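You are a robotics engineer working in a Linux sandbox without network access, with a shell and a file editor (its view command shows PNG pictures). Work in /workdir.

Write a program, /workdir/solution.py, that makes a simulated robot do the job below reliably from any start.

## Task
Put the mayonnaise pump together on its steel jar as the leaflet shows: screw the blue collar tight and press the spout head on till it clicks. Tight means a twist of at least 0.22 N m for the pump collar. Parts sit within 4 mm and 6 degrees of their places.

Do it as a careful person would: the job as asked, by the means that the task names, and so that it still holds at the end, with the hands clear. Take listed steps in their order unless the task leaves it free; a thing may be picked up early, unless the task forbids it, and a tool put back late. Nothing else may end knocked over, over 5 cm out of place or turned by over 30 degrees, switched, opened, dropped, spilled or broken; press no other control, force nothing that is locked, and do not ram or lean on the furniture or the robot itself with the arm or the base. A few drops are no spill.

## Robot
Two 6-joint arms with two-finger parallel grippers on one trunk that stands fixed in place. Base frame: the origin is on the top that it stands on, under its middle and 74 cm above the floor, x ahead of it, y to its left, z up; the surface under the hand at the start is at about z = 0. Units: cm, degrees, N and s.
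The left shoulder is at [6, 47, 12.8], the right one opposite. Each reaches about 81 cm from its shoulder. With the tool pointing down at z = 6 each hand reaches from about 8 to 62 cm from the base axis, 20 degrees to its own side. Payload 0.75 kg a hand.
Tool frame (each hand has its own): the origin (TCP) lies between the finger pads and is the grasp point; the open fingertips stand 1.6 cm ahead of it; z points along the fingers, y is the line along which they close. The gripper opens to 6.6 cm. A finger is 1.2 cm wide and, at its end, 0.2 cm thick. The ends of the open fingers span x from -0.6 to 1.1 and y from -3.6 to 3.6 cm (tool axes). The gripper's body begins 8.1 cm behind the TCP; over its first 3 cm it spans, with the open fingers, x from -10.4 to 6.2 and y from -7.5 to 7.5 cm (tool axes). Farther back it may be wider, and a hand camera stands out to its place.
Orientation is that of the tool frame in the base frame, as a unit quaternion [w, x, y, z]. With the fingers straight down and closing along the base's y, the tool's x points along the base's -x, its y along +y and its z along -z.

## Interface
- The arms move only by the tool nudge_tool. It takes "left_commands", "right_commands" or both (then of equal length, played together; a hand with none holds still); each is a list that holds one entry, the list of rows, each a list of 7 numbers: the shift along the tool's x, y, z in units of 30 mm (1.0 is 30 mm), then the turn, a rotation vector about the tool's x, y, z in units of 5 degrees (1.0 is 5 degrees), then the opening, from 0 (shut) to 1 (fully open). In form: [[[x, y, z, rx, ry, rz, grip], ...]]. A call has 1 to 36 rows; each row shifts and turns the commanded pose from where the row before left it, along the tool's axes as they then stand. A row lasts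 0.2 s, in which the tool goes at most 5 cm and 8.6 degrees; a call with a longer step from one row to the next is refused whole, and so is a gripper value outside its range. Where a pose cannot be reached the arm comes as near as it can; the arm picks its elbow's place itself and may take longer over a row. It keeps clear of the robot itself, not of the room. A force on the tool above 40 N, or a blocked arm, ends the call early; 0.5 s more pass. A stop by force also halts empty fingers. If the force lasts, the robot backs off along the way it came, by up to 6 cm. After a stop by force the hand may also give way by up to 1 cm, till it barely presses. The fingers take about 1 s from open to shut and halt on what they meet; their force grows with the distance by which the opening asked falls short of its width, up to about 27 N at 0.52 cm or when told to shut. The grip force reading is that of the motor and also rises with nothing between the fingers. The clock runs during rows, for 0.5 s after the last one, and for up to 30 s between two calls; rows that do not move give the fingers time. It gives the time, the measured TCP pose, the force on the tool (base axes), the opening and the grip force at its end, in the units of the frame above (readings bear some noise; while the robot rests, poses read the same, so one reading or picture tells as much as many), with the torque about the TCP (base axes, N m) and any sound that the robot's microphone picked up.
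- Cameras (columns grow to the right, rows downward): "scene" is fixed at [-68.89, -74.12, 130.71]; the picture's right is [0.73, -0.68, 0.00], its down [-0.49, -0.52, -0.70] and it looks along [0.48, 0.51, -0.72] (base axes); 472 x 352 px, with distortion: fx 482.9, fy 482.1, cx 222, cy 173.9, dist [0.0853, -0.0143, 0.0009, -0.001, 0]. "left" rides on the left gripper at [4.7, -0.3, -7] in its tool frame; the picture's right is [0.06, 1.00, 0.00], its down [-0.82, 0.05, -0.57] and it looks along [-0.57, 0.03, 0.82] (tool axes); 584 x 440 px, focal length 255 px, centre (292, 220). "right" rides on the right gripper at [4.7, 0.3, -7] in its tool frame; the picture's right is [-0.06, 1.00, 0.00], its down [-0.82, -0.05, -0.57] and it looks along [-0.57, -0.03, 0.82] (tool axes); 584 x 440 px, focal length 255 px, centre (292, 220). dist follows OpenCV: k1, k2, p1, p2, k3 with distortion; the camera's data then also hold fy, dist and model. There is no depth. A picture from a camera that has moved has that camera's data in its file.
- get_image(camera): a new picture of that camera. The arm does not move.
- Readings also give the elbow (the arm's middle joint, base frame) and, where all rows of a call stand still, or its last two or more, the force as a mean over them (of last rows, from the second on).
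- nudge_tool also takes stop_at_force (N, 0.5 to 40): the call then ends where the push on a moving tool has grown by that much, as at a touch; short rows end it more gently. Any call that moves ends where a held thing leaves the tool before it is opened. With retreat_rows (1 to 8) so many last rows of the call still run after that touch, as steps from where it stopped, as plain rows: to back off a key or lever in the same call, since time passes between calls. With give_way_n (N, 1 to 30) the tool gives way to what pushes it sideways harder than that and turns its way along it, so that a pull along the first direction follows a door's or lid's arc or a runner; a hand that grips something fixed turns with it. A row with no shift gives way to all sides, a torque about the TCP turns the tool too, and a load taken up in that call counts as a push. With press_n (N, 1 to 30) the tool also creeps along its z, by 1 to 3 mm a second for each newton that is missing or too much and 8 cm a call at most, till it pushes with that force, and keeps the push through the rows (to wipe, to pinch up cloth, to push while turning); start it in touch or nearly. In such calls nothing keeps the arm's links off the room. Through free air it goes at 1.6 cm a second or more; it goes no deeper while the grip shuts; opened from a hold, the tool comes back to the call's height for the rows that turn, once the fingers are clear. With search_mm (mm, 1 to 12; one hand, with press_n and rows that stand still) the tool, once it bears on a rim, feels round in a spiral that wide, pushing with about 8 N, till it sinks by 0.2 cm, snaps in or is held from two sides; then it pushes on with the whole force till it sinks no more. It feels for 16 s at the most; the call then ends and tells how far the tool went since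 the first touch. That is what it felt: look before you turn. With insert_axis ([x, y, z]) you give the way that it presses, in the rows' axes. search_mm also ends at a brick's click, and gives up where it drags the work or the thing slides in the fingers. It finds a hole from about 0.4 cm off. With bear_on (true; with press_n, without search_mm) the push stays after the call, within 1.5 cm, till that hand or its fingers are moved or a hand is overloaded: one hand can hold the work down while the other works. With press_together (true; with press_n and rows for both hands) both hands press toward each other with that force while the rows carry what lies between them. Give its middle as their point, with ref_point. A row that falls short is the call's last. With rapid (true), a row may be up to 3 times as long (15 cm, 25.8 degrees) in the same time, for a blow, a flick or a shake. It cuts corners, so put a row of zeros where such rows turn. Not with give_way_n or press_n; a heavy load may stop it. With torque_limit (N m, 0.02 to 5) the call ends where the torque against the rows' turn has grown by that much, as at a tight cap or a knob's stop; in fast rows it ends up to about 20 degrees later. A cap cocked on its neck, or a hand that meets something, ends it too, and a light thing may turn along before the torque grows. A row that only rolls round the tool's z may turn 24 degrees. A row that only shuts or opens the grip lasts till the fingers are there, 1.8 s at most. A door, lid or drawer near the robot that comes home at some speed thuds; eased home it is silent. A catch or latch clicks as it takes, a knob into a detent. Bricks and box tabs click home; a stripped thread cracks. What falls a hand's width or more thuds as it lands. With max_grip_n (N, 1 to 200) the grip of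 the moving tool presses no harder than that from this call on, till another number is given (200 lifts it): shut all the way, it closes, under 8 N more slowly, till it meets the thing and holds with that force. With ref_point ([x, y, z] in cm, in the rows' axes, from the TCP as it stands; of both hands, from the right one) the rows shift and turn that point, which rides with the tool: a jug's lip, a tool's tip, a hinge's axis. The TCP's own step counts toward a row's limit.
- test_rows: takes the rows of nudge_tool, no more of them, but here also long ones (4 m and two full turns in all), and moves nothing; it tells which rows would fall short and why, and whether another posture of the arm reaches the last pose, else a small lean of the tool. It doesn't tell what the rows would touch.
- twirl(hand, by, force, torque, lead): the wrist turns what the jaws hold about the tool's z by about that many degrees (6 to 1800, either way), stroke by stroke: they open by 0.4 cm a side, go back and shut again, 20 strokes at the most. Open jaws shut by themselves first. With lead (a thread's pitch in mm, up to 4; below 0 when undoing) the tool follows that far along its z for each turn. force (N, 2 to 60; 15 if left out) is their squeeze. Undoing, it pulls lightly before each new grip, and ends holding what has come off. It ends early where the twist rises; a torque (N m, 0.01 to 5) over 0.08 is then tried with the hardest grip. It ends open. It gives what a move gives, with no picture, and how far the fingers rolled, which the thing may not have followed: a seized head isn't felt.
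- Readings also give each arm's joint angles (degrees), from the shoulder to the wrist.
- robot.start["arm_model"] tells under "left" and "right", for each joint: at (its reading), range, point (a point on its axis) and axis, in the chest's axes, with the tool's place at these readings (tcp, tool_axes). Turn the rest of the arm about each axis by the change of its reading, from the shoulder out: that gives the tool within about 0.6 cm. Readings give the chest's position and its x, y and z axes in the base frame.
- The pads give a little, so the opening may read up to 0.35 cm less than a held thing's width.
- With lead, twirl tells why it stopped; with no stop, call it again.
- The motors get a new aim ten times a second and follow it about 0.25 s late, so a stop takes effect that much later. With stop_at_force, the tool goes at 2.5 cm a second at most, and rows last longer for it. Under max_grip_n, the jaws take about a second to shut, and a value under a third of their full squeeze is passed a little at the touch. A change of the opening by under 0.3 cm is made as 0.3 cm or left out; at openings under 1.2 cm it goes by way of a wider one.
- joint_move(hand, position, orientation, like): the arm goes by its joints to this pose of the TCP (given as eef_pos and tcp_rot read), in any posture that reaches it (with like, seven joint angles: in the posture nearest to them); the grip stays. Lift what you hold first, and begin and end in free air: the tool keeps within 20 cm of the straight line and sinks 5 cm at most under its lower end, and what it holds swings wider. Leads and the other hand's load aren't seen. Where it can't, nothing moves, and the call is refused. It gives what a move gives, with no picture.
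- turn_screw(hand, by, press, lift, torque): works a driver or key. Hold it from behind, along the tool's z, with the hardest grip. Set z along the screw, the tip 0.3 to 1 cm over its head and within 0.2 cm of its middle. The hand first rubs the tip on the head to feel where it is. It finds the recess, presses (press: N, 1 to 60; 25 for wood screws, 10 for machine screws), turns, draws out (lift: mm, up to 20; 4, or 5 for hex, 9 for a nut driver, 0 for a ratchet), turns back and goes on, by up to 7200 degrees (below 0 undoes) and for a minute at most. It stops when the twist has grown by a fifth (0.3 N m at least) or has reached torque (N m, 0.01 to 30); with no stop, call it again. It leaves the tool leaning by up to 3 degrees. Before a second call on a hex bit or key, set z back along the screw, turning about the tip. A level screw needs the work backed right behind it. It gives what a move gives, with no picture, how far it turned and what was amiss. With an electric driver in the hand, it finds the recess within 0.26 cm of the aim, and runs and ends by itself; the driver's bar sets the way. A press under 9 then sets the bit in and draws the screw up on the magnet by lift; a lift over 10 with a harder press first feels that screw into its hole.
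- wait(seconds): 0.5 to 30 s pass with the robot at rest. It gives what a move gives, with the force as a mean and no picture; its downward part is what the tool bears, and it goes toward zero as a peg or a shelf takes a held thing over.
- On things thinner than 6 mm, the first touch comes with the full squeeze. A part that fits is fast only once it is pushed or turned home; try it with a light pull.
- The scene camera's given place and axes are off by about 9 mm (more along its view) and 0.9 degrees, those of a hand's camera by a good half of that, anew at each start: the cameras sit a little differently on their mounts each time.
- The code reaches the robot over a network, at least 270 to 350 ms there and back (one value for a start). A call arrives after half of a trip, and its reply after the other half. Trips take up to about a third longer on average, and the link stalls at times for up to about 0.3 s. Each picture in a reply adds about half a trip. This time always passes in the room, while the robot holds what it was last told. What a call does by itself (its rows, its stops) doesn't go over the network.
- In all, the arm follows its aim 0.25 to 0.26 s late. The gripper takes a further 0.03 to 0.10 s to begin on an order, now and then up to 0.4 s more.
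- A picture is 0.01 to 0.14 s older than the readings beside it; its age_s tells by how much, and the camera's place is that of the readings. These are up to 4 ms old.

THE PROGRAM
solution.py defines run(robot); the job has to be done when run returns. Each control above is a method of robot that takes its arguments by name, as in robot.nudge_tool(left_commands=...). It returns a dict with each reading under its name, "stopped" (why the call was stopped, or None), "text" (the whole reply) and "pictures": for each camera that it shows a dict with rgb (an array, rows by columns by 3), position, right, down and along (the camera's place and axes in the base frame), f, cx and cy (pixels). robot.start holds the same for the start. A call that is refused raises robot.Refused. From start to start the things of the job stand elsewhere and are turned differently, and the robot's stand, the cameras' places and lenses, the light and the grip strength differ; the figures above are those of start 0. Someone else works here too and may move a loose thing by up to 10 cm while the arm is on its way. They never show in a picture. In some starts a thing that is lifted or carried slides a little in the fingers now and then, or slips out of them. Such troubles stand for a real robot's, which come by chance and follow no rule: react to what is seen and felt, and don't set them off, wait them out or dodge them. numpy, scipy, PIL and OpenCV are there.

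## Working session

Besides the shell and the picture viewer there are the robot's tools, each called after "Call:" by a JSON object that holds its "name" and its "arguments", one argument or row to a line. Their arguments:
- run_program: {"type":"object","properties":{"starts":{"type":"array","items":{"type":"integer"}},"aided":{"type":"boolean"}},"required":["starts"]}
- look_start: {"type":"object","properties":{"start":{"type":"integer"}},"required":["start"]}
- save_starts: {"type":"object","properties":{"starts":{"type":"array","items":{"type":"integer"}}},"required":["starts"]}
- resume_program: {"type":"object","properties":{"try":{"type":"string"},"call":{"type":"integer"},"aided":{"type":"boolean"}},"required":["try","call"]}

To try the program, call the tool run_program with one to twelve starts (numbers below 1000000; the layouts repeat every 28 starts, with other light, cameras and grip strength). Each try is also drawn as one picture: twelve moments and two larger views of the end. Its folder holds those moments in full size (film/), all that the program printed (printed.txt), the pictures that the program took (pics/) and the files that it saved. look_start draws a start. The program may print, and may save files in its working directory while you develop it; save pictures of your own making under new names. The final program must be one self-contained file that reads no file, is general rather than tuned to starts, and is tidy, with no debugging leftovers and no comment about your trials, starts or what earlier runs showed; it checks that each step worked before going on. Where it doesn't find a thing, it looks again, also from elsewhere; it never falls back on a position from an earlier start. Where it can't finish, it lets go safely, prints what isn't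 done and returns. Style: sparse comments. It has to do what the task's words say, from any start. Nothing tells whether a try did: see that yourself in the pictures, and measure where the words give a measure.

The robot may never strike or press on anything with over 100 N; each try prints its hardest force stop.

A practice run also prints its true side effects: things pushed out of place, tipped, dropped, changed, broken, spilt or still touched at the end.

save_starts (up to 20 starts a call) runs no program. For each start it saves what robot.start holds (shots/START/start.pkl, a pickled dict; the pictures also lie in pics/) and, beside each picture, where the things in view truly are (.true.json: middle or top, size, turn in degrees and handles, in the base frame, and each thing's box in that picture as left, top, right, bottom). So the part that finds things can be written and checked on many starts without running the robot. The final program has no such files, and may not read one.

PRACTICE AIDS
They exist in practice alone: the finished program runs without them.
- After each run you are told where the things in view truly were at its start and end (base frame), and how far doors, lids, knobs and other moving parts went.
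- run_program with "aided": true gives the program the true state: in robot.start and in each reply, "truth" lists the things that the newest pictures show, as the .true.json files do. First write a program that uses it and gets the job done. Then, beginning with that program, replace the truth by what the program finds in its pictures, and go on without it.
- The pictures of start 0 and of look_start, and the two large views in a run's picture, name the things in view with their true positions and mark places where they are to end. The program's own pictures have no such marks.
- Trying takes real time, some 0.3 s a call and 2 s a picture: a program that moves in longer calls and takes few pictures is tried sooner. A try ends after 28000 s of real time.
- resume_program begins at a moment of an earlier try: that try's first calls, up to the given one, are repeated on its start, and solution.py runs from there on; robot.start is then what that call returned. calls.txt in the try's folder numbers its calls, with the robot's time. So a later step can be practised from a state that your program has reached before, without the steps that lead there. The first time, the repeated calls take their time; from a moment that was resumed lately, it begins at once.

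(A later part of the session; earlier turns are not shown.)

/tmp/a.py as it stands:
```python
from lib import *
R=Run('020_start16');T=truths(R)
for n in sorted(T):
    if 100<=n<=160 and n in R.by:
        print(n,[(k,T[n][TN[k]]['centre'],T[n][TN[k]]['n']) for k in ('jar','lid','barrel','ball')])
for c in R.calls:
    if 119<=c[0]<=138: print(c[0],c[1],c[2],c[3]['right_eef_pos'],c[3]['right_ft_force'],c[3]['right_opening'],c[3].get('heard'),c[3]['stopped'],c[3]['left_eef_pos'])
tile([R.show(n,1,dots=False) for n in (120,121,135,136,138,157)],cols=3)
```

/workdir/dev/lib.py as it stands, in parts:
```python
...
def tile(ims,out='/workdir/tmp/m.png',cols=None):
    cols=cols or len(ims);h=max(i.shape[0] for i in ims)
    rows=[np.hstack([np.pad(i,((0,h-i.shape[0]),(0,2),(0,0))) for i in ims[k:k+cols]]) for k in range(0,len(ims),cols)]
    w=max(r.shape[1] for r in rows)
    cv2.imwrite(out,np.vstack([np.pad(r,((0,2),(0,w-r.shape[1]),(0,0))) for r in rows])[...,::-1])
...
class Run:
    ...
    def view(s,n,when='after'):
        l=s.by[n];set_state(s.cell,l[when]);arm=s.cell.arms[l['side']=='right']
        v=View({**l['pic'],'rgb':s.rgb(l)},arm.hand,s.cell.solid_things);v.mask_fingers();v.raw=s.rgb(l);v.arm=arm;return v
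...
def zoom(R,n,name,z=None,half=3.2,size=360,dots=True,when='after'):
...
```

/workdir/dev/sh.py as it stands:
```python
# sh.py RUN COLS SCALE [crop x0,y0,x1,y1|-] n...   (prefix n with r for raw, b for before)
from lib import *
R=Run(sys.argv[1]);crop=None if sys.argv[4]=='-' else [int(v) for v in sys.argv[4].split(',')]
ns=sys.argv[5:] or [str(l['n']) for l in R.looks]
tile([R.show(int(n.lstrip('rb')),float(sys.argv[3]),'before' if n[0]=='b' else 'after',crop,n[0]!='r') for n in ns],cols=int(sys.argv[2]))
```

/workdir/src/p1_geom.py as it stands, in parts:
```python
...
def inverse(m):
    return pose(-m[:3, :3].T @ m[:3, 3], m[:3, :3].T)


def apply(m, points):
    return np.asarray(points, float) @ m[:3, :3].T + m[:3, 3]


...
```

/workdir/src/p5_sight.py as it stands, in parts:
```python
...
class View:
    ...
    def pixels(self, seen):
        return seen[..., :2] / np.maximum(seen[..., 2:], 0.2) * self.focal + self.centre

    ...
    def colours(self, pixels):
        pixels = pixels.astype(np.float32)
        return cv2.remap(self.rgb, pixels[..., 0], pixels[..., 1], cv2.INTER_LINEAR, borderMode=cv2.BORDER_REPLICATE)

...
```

View /workdir/tmp/m.png

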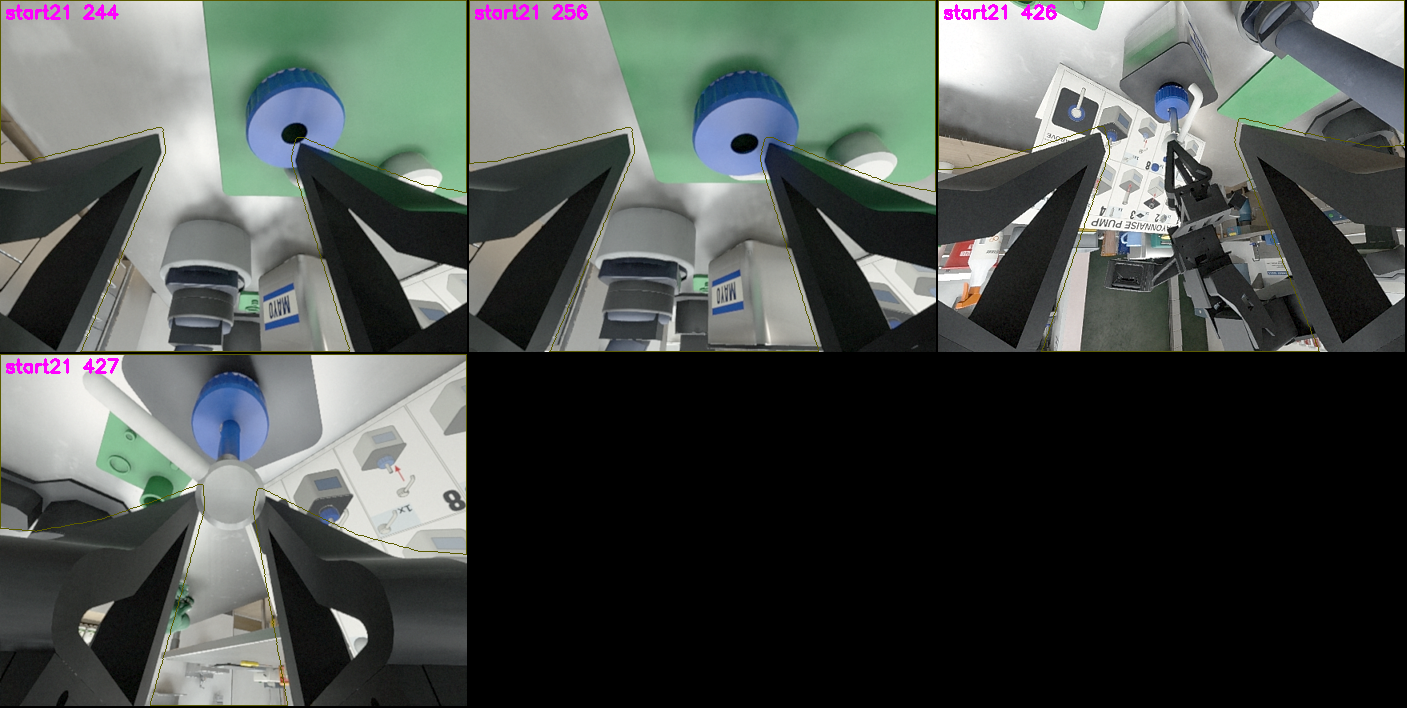

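```bash
cd /workdir/dev && echo $PYTHONPATH; cp /tmp/a.py ./a.py; python3 a.py
```

```text
101 [('jar', [18.6, 3.8, 5.2], 101), ('lid', [18.6, 3.6, 11.2], 101), ('barrel', [18.6, 3.6, 8.1], 101), ('ball', [13.5, -16.9, 2.4], 101)]
102 [('jar', [18.6, 3.8, 5.2], 102), ('lid', [18.6, 3.6, 11.2], 102), ('barrel', [18.6, 3.6, 8.1], 102), ('ball', [13.5, -16.9, 2.4], 102)]
104 [('jar', [18.6, 3.8, 5.2], 104), ('lid', [18.6, 3.6, 11.2], 104), ('barrel', [18.6, 3.6, 8.1], 104), ('ball', [13.5, -16.9, 2.4], 104)]
106 [('jar', [18.6, 3.8, 5.2], 106), ('lid', [18.6, 3.6, 11.2], 106), ('barrel', [18.6, 3.6, 8.1], 106), ('ball', [13.5, -16.9, 2.4], 106)]
110 [('jar', [18.6, 3.8, 5.2], 110), ('lid', [18.6, 3.6, 11.2], 110), ('barrel', [18.6, 3.6, 8.1], 110), ('ball', [13.5, -16.9, 2.4], 110)]
113 [('jar', [18.6, 3.8, 5.2], 113), ('lid', [18.6, 3.6, 11.2], 113), ('barrel', [18.6, 3.6, 8.1], 113), ('ball', [13.4, -16.9, 2.4], 113)]
115 [('jar', [18.6, 3.8, 5.2], 115), ('lid', [18.6, 3.6, 11.2], 115), ('barrel', [18.6, 3.6, 8.1], 115), ('ball', [13.5, -16.8, 6.9], 115)]
117 [('jar', [18.6, 3.8, 5.2], 117), ('lid', [18.6, 3.6, 11.2], 117), ('barrel', [18.6, 3.6, 8.1], 117), ('ball', [18.2, 3.9, 16.7], 117)]
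118 [('jar', [18.6, 3.8, 5.2], 118), ('lid', [18.6, 3.6, 11.2], 118), ('barrel', [18.6, 3.6, 8.1], 118), ('ball', [18.2, 3.9, 16.7], 118)]
120 [('jar', [18.6, 3.8, 5.2], 120), ('lid', [18.6, 3.6, 11.2], 120), ('barrel', [18.6, 3.6, 8.1], 120), ('ball', [18.7, 3.7, 15.3], 120)]
121 [('jar', [18.6, 3.8, 5.2], 121), ('lid', [18.6, 3.6, 11.2], 121), ('barrel', [18.6, 3.6, 8.1], 121), ('ball', [18.7, 3.7, 15.3], 121)]
135 [('jar', [18.6, 3.8, 5.2], 135), ('lid', [18.5, 3.7, 11.4], 135), ('barrel', [18.4, 3.7, 12.2], 135), ('ball', [18.6, 3.7, 10.4], 135)]
136 [('jar', [18.6, 3.8, 5.2], 136), ('lid', [18.5, 3.8, 11.6], 136), ('barrel', [18.4, 3.8, 12.4], 136), ('ball', [18.6, 3.8, 10.6], 136)]
138 [('jar', [18.6, 3.8, 5.2], 138), ('lid', [18.9, 4.4, 13.7], 138), ('barrel', [19.1, 4.5, 14.0], 138), ('ball', [18.4, 4.0, 12.4], 138)]
141 [('jar', [18.6, 3.8, 5.2], 141), ('lid', [18.3, 3.9, 11.8], 141), ('barrel', [18.1, 3.8, 8.7], 141), ('ball', [18.0, 3.8, 6.9], 141)]
147 [('jar', [18.6, 3.8, 5.2], 147), ('lid', [18.3, 3.9, 11.8], 147), ('barrel', [18.1, 3.8, 8.7], 147), ('ball', [18.0, 3.8, 6.9], 147)]
152 [('jar', [18.6, 3.8, 5.2], 152), ('lid', [18.3, 3.9, 11.8], 152), ('barrel', [18.1, 3.8, 8.7], 152), ('ball', [18.0, 3.8, 6.9], 152)]
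154 [('jar', [18.6, 3.8, 5.2], 154), ('lid', [18.3, 3.9, 11.8], 154), ('barrel', [18.1, 3.8, 8.7], 154), ('ball', [18.0, 3.8, 6.9], 154)]
156 [('jar', [18.6, 3.8, 5.2], 156), ('lid', [18.3, 3.9, 11.8], 156), ('barrel', [18.1, 3.8, 8.7], 156), ('ball', [18.0, 3.8, 6.9], 156)]
157 [('jar', [18.6, 3.8, 5.2], 157), ('lid', [18.3, 3.9, 11.8], 157), ('barrel', [18.1, 3.8, 8.7], 157), ('ball', [18.0, 3.8, 6.9], 157)]
159 [('jar', [18.6, 3.8, 5.2], 159), ('lid', [18.3, 3.9, 11.8], 159), ('barrel', [18.1, 3.8, 8.7], 159), ('ball', [18.0, 3.8, 6.9], 159)]
160 [('jar', [18.6, 3.8, 5.2], 160), ('lid', [18.3, 3.9, 11.8], 160), ('barrel', [18.1, 3.8, 8.7], 160), ('ball', [18.0, 3.8, 6.9], 160)]
119 nudge_tool {} [17.69, 5.1, 16.12] [-0.8, 1.3, 0.7] 1.43 None None [13.94, 20.67, 26.56]
122 nudge_tool {} [17.8, 4.89, 15.35] [0.6, 1.0, 0.2] 1.43 None None [13.94, 20.67, 26.56]
123 nudge_tool {} [17.61, 5.27, 15.66] [2.1, 6.7, 0.7] 1.43 None None [13.94, 20.67, 26.56]
124 nudge_tool {} [17.68, 5.21, 15.7] [1.7, 8.0, 0.2] 1.43 None None [13.94, 20.67, 26.56]
125 nudge_tool {} [17.58, 5.09, 15.62] [1.2, 5.9, 0.5] 1.43 None None [13.94, 20.67, 26.56]
126 nudge_tool {} [17.63, 5.0, 15.58] [0.4, 0.3, -1.5] 1.43 None None [13.94, 20.67, 26.56]
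127 nudge_tool {} [17.62, 4.98, 15.58] [1.2, 1.9, -1.6] 1.43 None None [13.94, 20.67, 26.56]
128 nudge_tool {} [17.62, 4.97, 15.59] [0.4, -1.3, -2.3] 1.43 None None [13.94, 20.67, 26.56]
129 nudge_tool {} [17.63, 5.02, 15.63] [0.9, 3.5, -0.4] 1.43 None None [13.94, 20.67, 26.56]
130 nudge_tool {} [17.62, 4.91, 15.34] [0.2, 4.2, 1.2] 1.43 None None [13.94, 20.67, 26.56]
131 nudge_tool {} [17.62, 4.94, 15.35] [1.3, 7.8, 2.1] 1.43 None None [13.94, 20.67, 26.56]
132 nudge_tool {} [17.6, 4.78, 15.37] [0.2, -5.4, -2.2] 2.0 None None [13.94, 20.67, 26.57]
133 nudge_tool {} [17.69, 4.87, 19.12] [3.0, 13.7, 3.4] 2.02 None None [13.94, 20.67, 26.57]
134 nudge_tool {} [17.82, 4.82, 19.23] [2.3, 8.3, -1.4] 2.05 None None [13.94, 20.67, 26.57]
137 nudge_tool {} [20.74, 4.94, 19.59] [-2.8, -6.4, -1.3] 6.6 None None [13.93, 20.67, 26.57]
```

View /workdir/tmp/m.png

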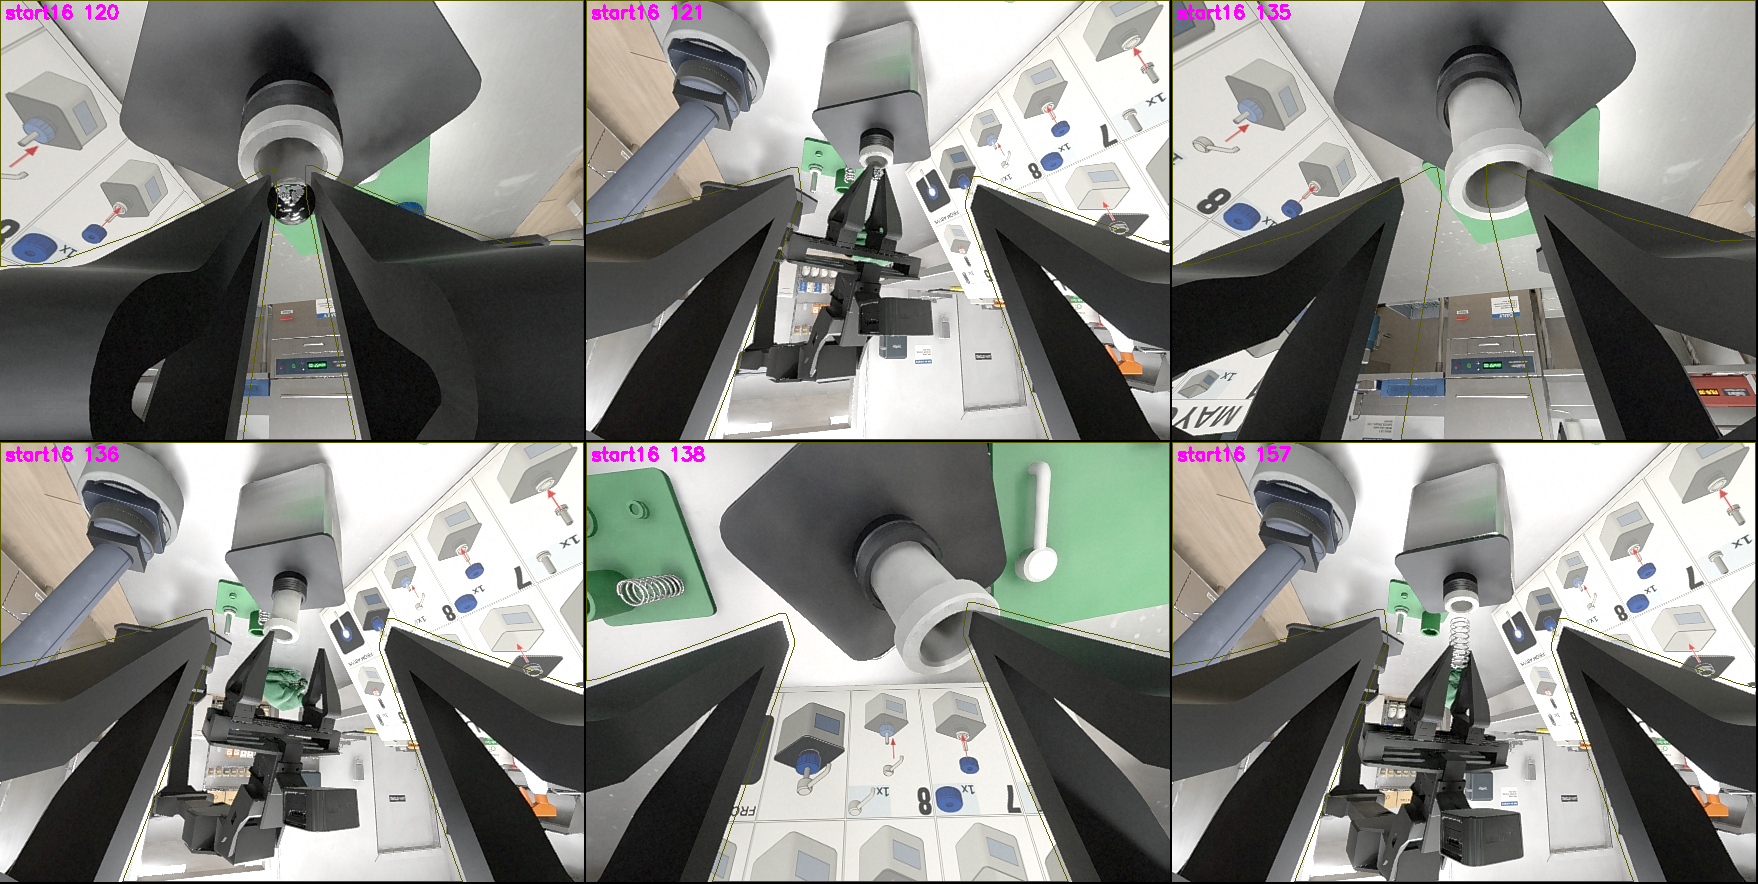

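```bash
cd /workdir/dev && sed -n 5p ../runs/020_start36/log.txt; python3 sh.py 020_start36 3 1 - r12 r359 r361 r363 r365 r10
```

```text
[12] look left left hand 0.98/98 board 0.96/114 lid 0.59/65 lid 0.57/63 lid 0.58/64 lid 0.52/58 lid 0.99/110 lid 0.99/110 lid 0.99/110 lid 0.45/42 collar 0.96/44 collar 0.24/9 collar 0.31/13 collar 0.34/13 collar 0.97/71 collar 0.19/8 collar 0.36/16 collar 0.33/14 head 0.64/54 head 0.42/42 head 0.44/45 head 0.43/45 head 0.58/63 head 0.39/49 head 0.42/53 head 0.42/53
```

View /workdir/tmp/m.png

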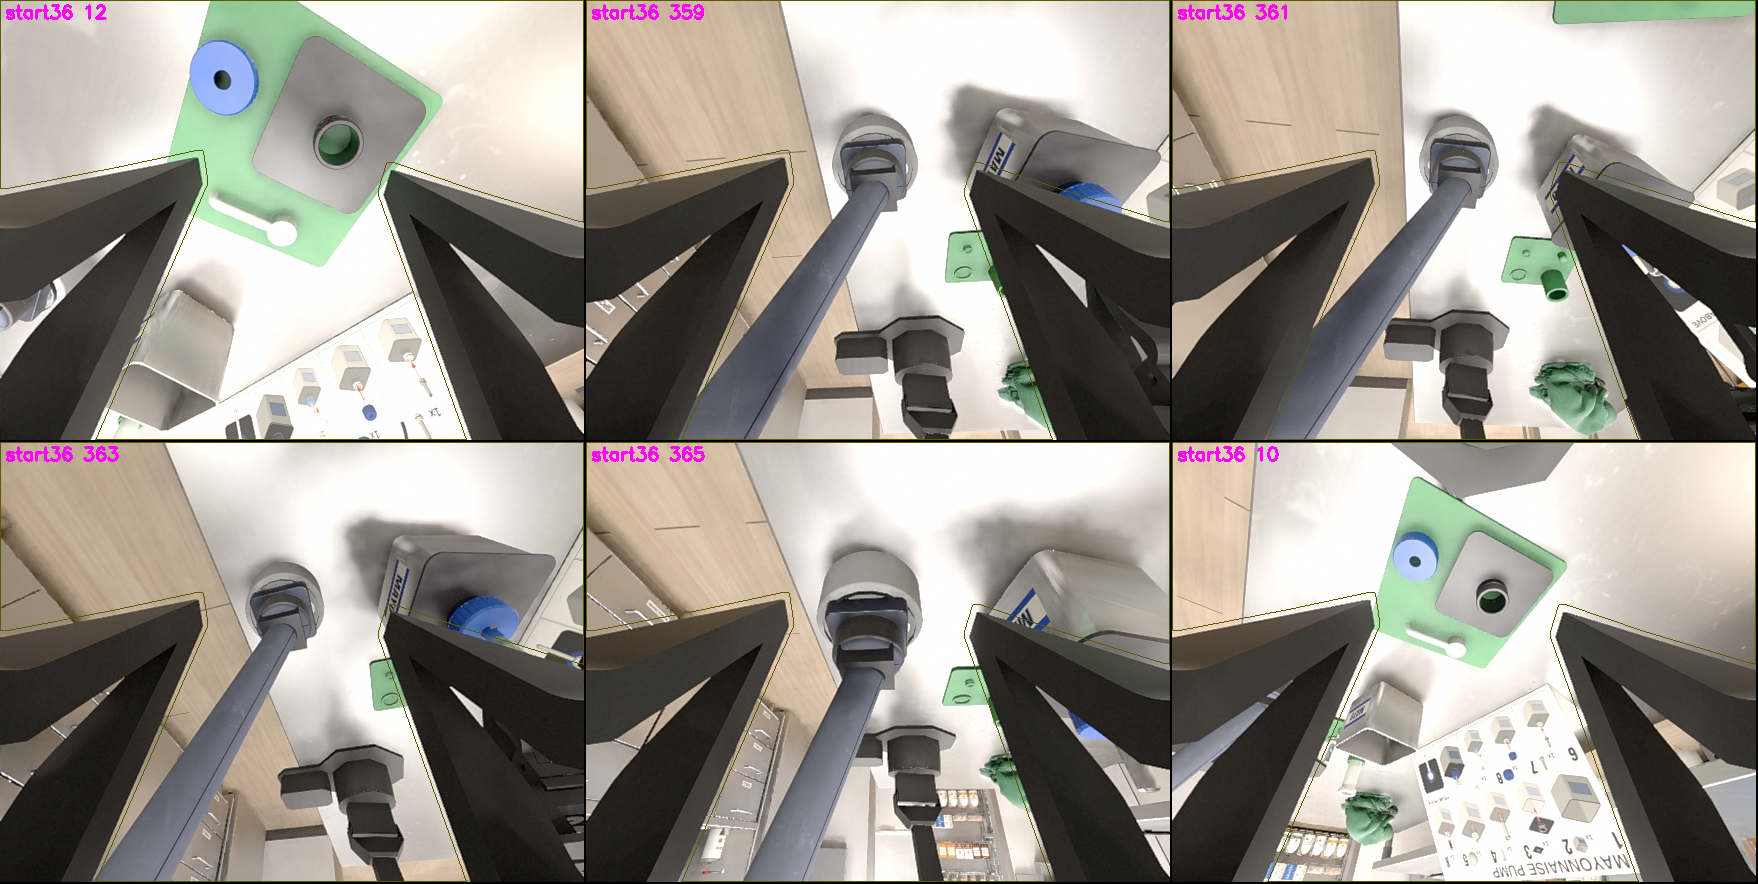

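```bash
cd /workdir/dev && cat > a.py <<'E'
from lib import *
ims=[]
for name in ('020_start12','020_start37','020_start39','020_start41'):
    R=Run(name);ns=[l['n'] for l in R.looks if any(f[0]=='head' for f in l['fits'])]
    print(name,[(n,[f for f in R.by[n]['fits'] if f[0]=='head'][-1][1:]) for n in ns])
    for n in (ns[0],ns[1],ns[-2]):
        ims.append(zoom(R,n,'head',half=8,size=480))
tile(ims,cols=4)
E
python3 a.py
```

```text
020_start12 [(12, (0.58, 73)), (340, (0.91, 116)), (346, (0.89, 98)), (348, (0.89, 58)), (350, (0.82, 53)), (353, (0.88, 57)), (354, (0.85, 90)), (356, (0.89, 58)), (357, (0.93, 99)), (379, (0.89, 114)), (380, (0.95, 122))]
020_start37 [(12, (0.65, 72)), (336, (0.92, 118)), (339, (0.9, 114)), (341, (0.89, 65)), (343, (0.9, 66)), (346, (0.81, 60)), (347, (0.89, 57)), (349, (0.77, 57)), (350, (0.88, 59)), (370, (0.84, 106)), (371, (0.76, 85))]
020_start39 [(12, (0.52, 67)), (326, (0.94, 106)), (335, (0.77, 89)), (342, (0.84, 71)), (344, (0.87, 74)), (347, (0.63, 54)), (348, (0.87, 61)), (350, (0.65, 55)), (351, (0.74, 53)), (364, (0.84, 100)), (365, (0.88, 98))]
020_start41 [(12, (0.58, 73)), (329, (0.92, 107)), (332, (0.83, 93)), (334, (0.83, 63)), (336, (0.88, 68)), (339, (0.86, 65)), (340, (0.87, 54)), (342, (0.83, 64)), (343, (0.73, 43)), (356, (0.9, 103)), (357, (0.8, 97))]
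```

View /workdir/tmp/m.png

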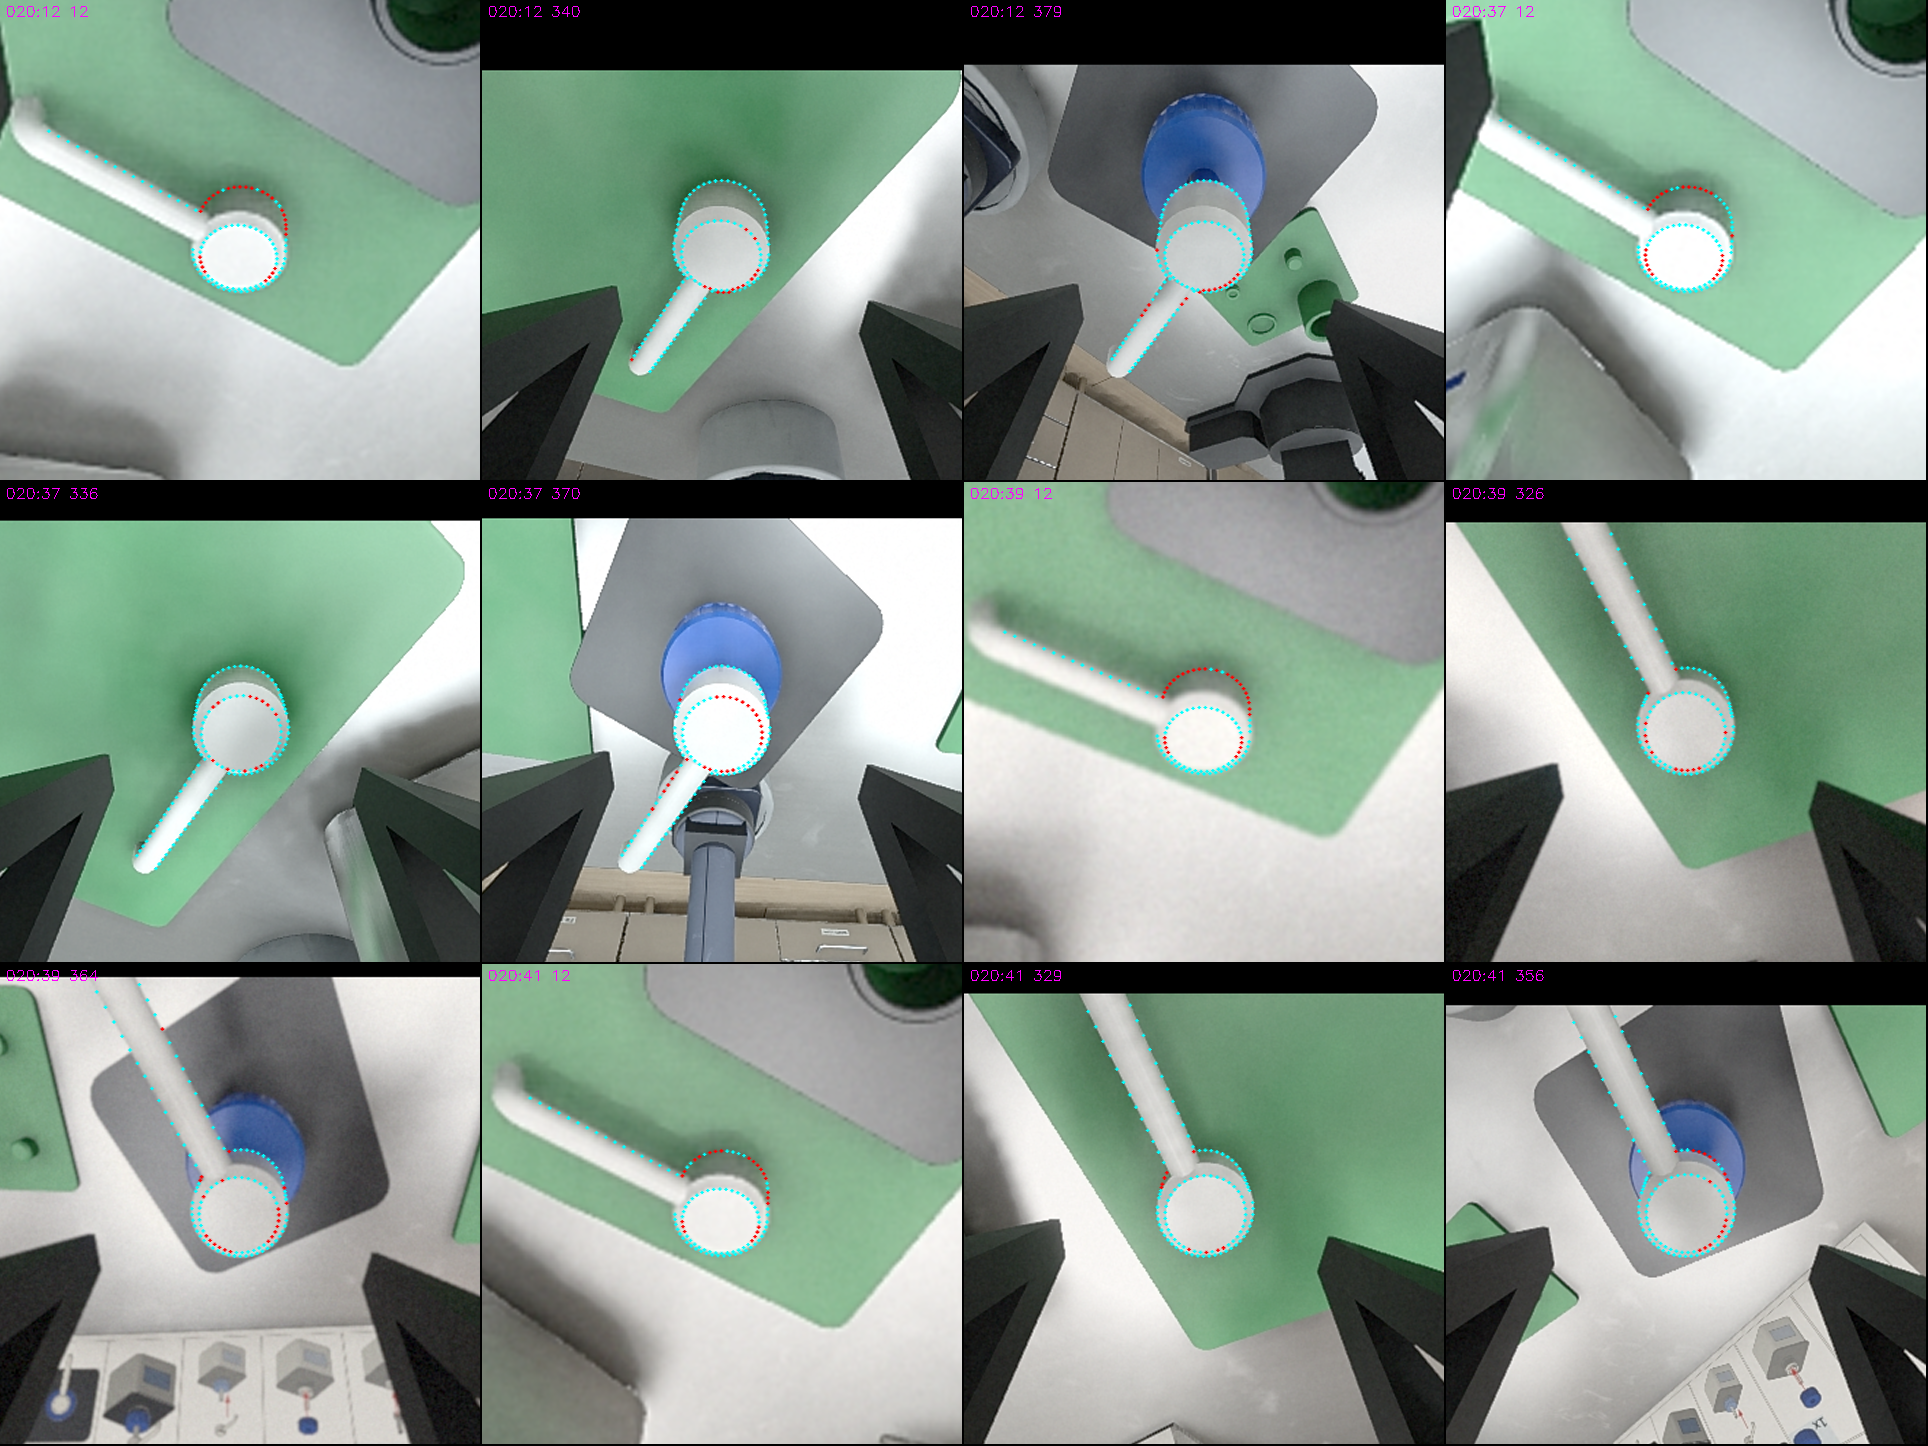

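```bash
cd /workdir/dev && cat > a.py <<'E'
from lib import *
ims=[]
for name in ('020_start12','020_start37','020_start39','020_start41','020_start42','020_start21'):
    R=Run(name)
    for line in open(R.dir+'/log.txt'):
        if ' bore ' in line:
            n=int(line[1:line.index(']')]);ims.append(zoom(R,n,'barrel',z=11.4,half=2.6,size=300,dots=False))
tile(ims,cols=6)
E
python3 a.py
```

```text
(no output)
```

View /workdir/tmp/m.png

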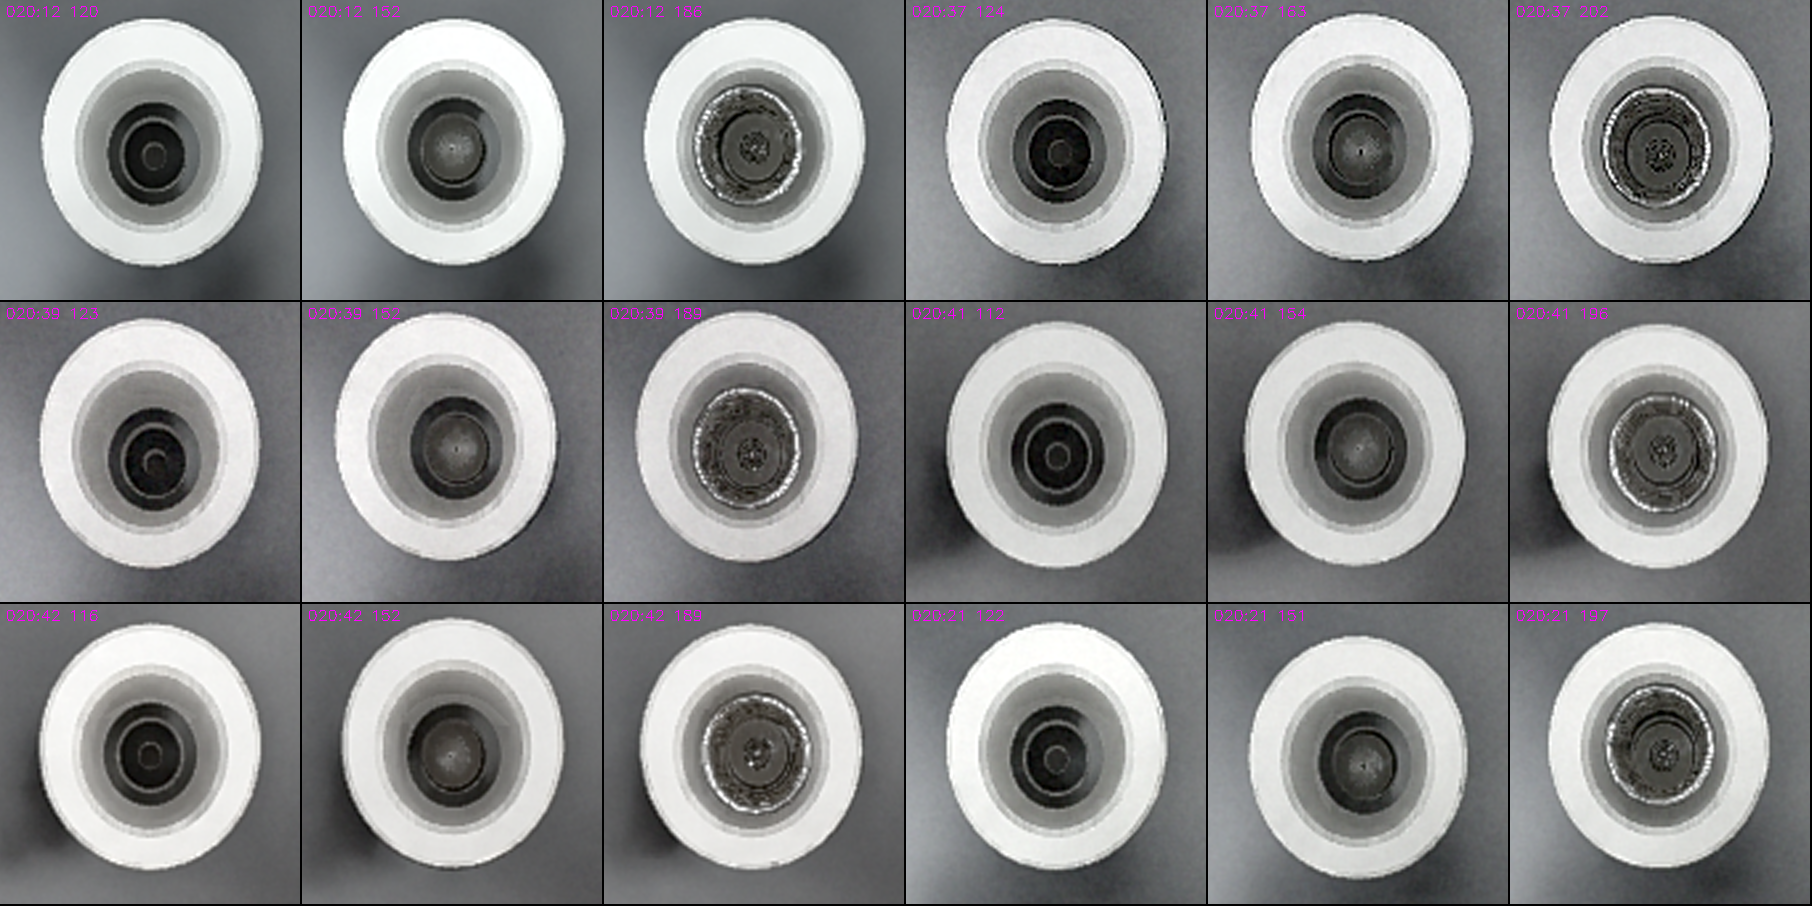

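```bash
cd /workdir/dev && cat > a.py <<'E'
from lib import *
def disc(v,b,z,radii):
    a=np.radians(np.arange(0,360,6))
    pts=np.stack([np.outer(radii,np.cos(a)),np.outer(radii,np.sin(a)),np.full((len(radii),len(a)),z)],-1)
    return v.colours(v.pixels(apply(inverse(v.camera.pose)@b.pose,pts))).mean(-1)
for name in ('020_start12','020_start37','020_start39','020_start41','020_start42','020_start21','020_start36'):
    R=Run(name);out=[]
    for line in open(R.dir+'/log.txt'):
        if ' bore ' in line:
            n=int(line[1:line.index(']')]);v=R.view(n);b=R.cell.things['barrel']
            c=np.median(disc(v,b,3.2,np.linspace(.1,.5,5)));s=np.median(disc(v,b,2.9,np.linspace(.95,1.15,3)));w=np.median(disc(v,b,9,[1.2]));top=np.median(disc(v,b,11.4,[1.65]))
            ring=disc(v,b,9.8,np.linspace(.8,1.1,7));
            out.append('%s c%3.0f s%3.0f w%3.0f top%3.0f rough %4.1f rad %4.1f'%(line.split()[-1][:3],c,s,w,top,np.mean(abs(np.diff(ring,axis=1))),np.median(ring.std(0))))
    print(name[-2:],' | '.join(out))
E
python3 a.py
```

```text
12 bar c 17 s 33 w100 top233 rough  2.7 rad 23.3 | bal c 70 s 27 w103 top249 rough  2.6 rad 31.7 | spr c 35 s 36 w 78 top232 rough  9.5 rad 30.8
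37 bar c 14 s 37 w 97 top226 rough  2.7 rad 24.9 | bal c 54 s 29 w 92 top230 rough  2.9 rad 25.2 | spr c 30 s 30 w 78 top220 rough  8.7 rad 32.8
39 bar c 12 s 29 w101 top226 rough  3.0 rad 19.5 | bal c 66 s 31 w 95 top231 rough  2.9 rad 25.9 | spr c 34 s 35 w 96 top204 rough  8.6 rad 27.4
41 bar c 12 s 26 w 91 top203 rough  2.2 rad 28.4 | bal c 56 s 25 w 84 top205 rough  2.0 rad 26.6 | spr c 38 s 40 w 80 top215 rough  8.4 rad 25.7
42 bar c 12 s 37 w103 top236 rough  2.1 rad 29.9 | bal c 56 s 24 w 88 top219 rough  2.1 rad 27.0 | spr c 41 s 39 w 85 top226 rough  9.2 rad 32.9
21 bar c 20 s 36 w102 top238 rough  2.7 rad 28.5 | bal c 53 s 27 w 98 top213 rough  3.4 rad 13.7 | spr c 37 s 37 w 82 top223 rough  8.6 rad 32.2
36 bar c 20 s 35 w103 top224 rough  2.2 rad 28.1 | bal c 64 s 29 w 99 top232 rough  2.1 rad 25.0 | spr c 39 s 41 w 83 top217 rough  7.4 rad 23.9
```

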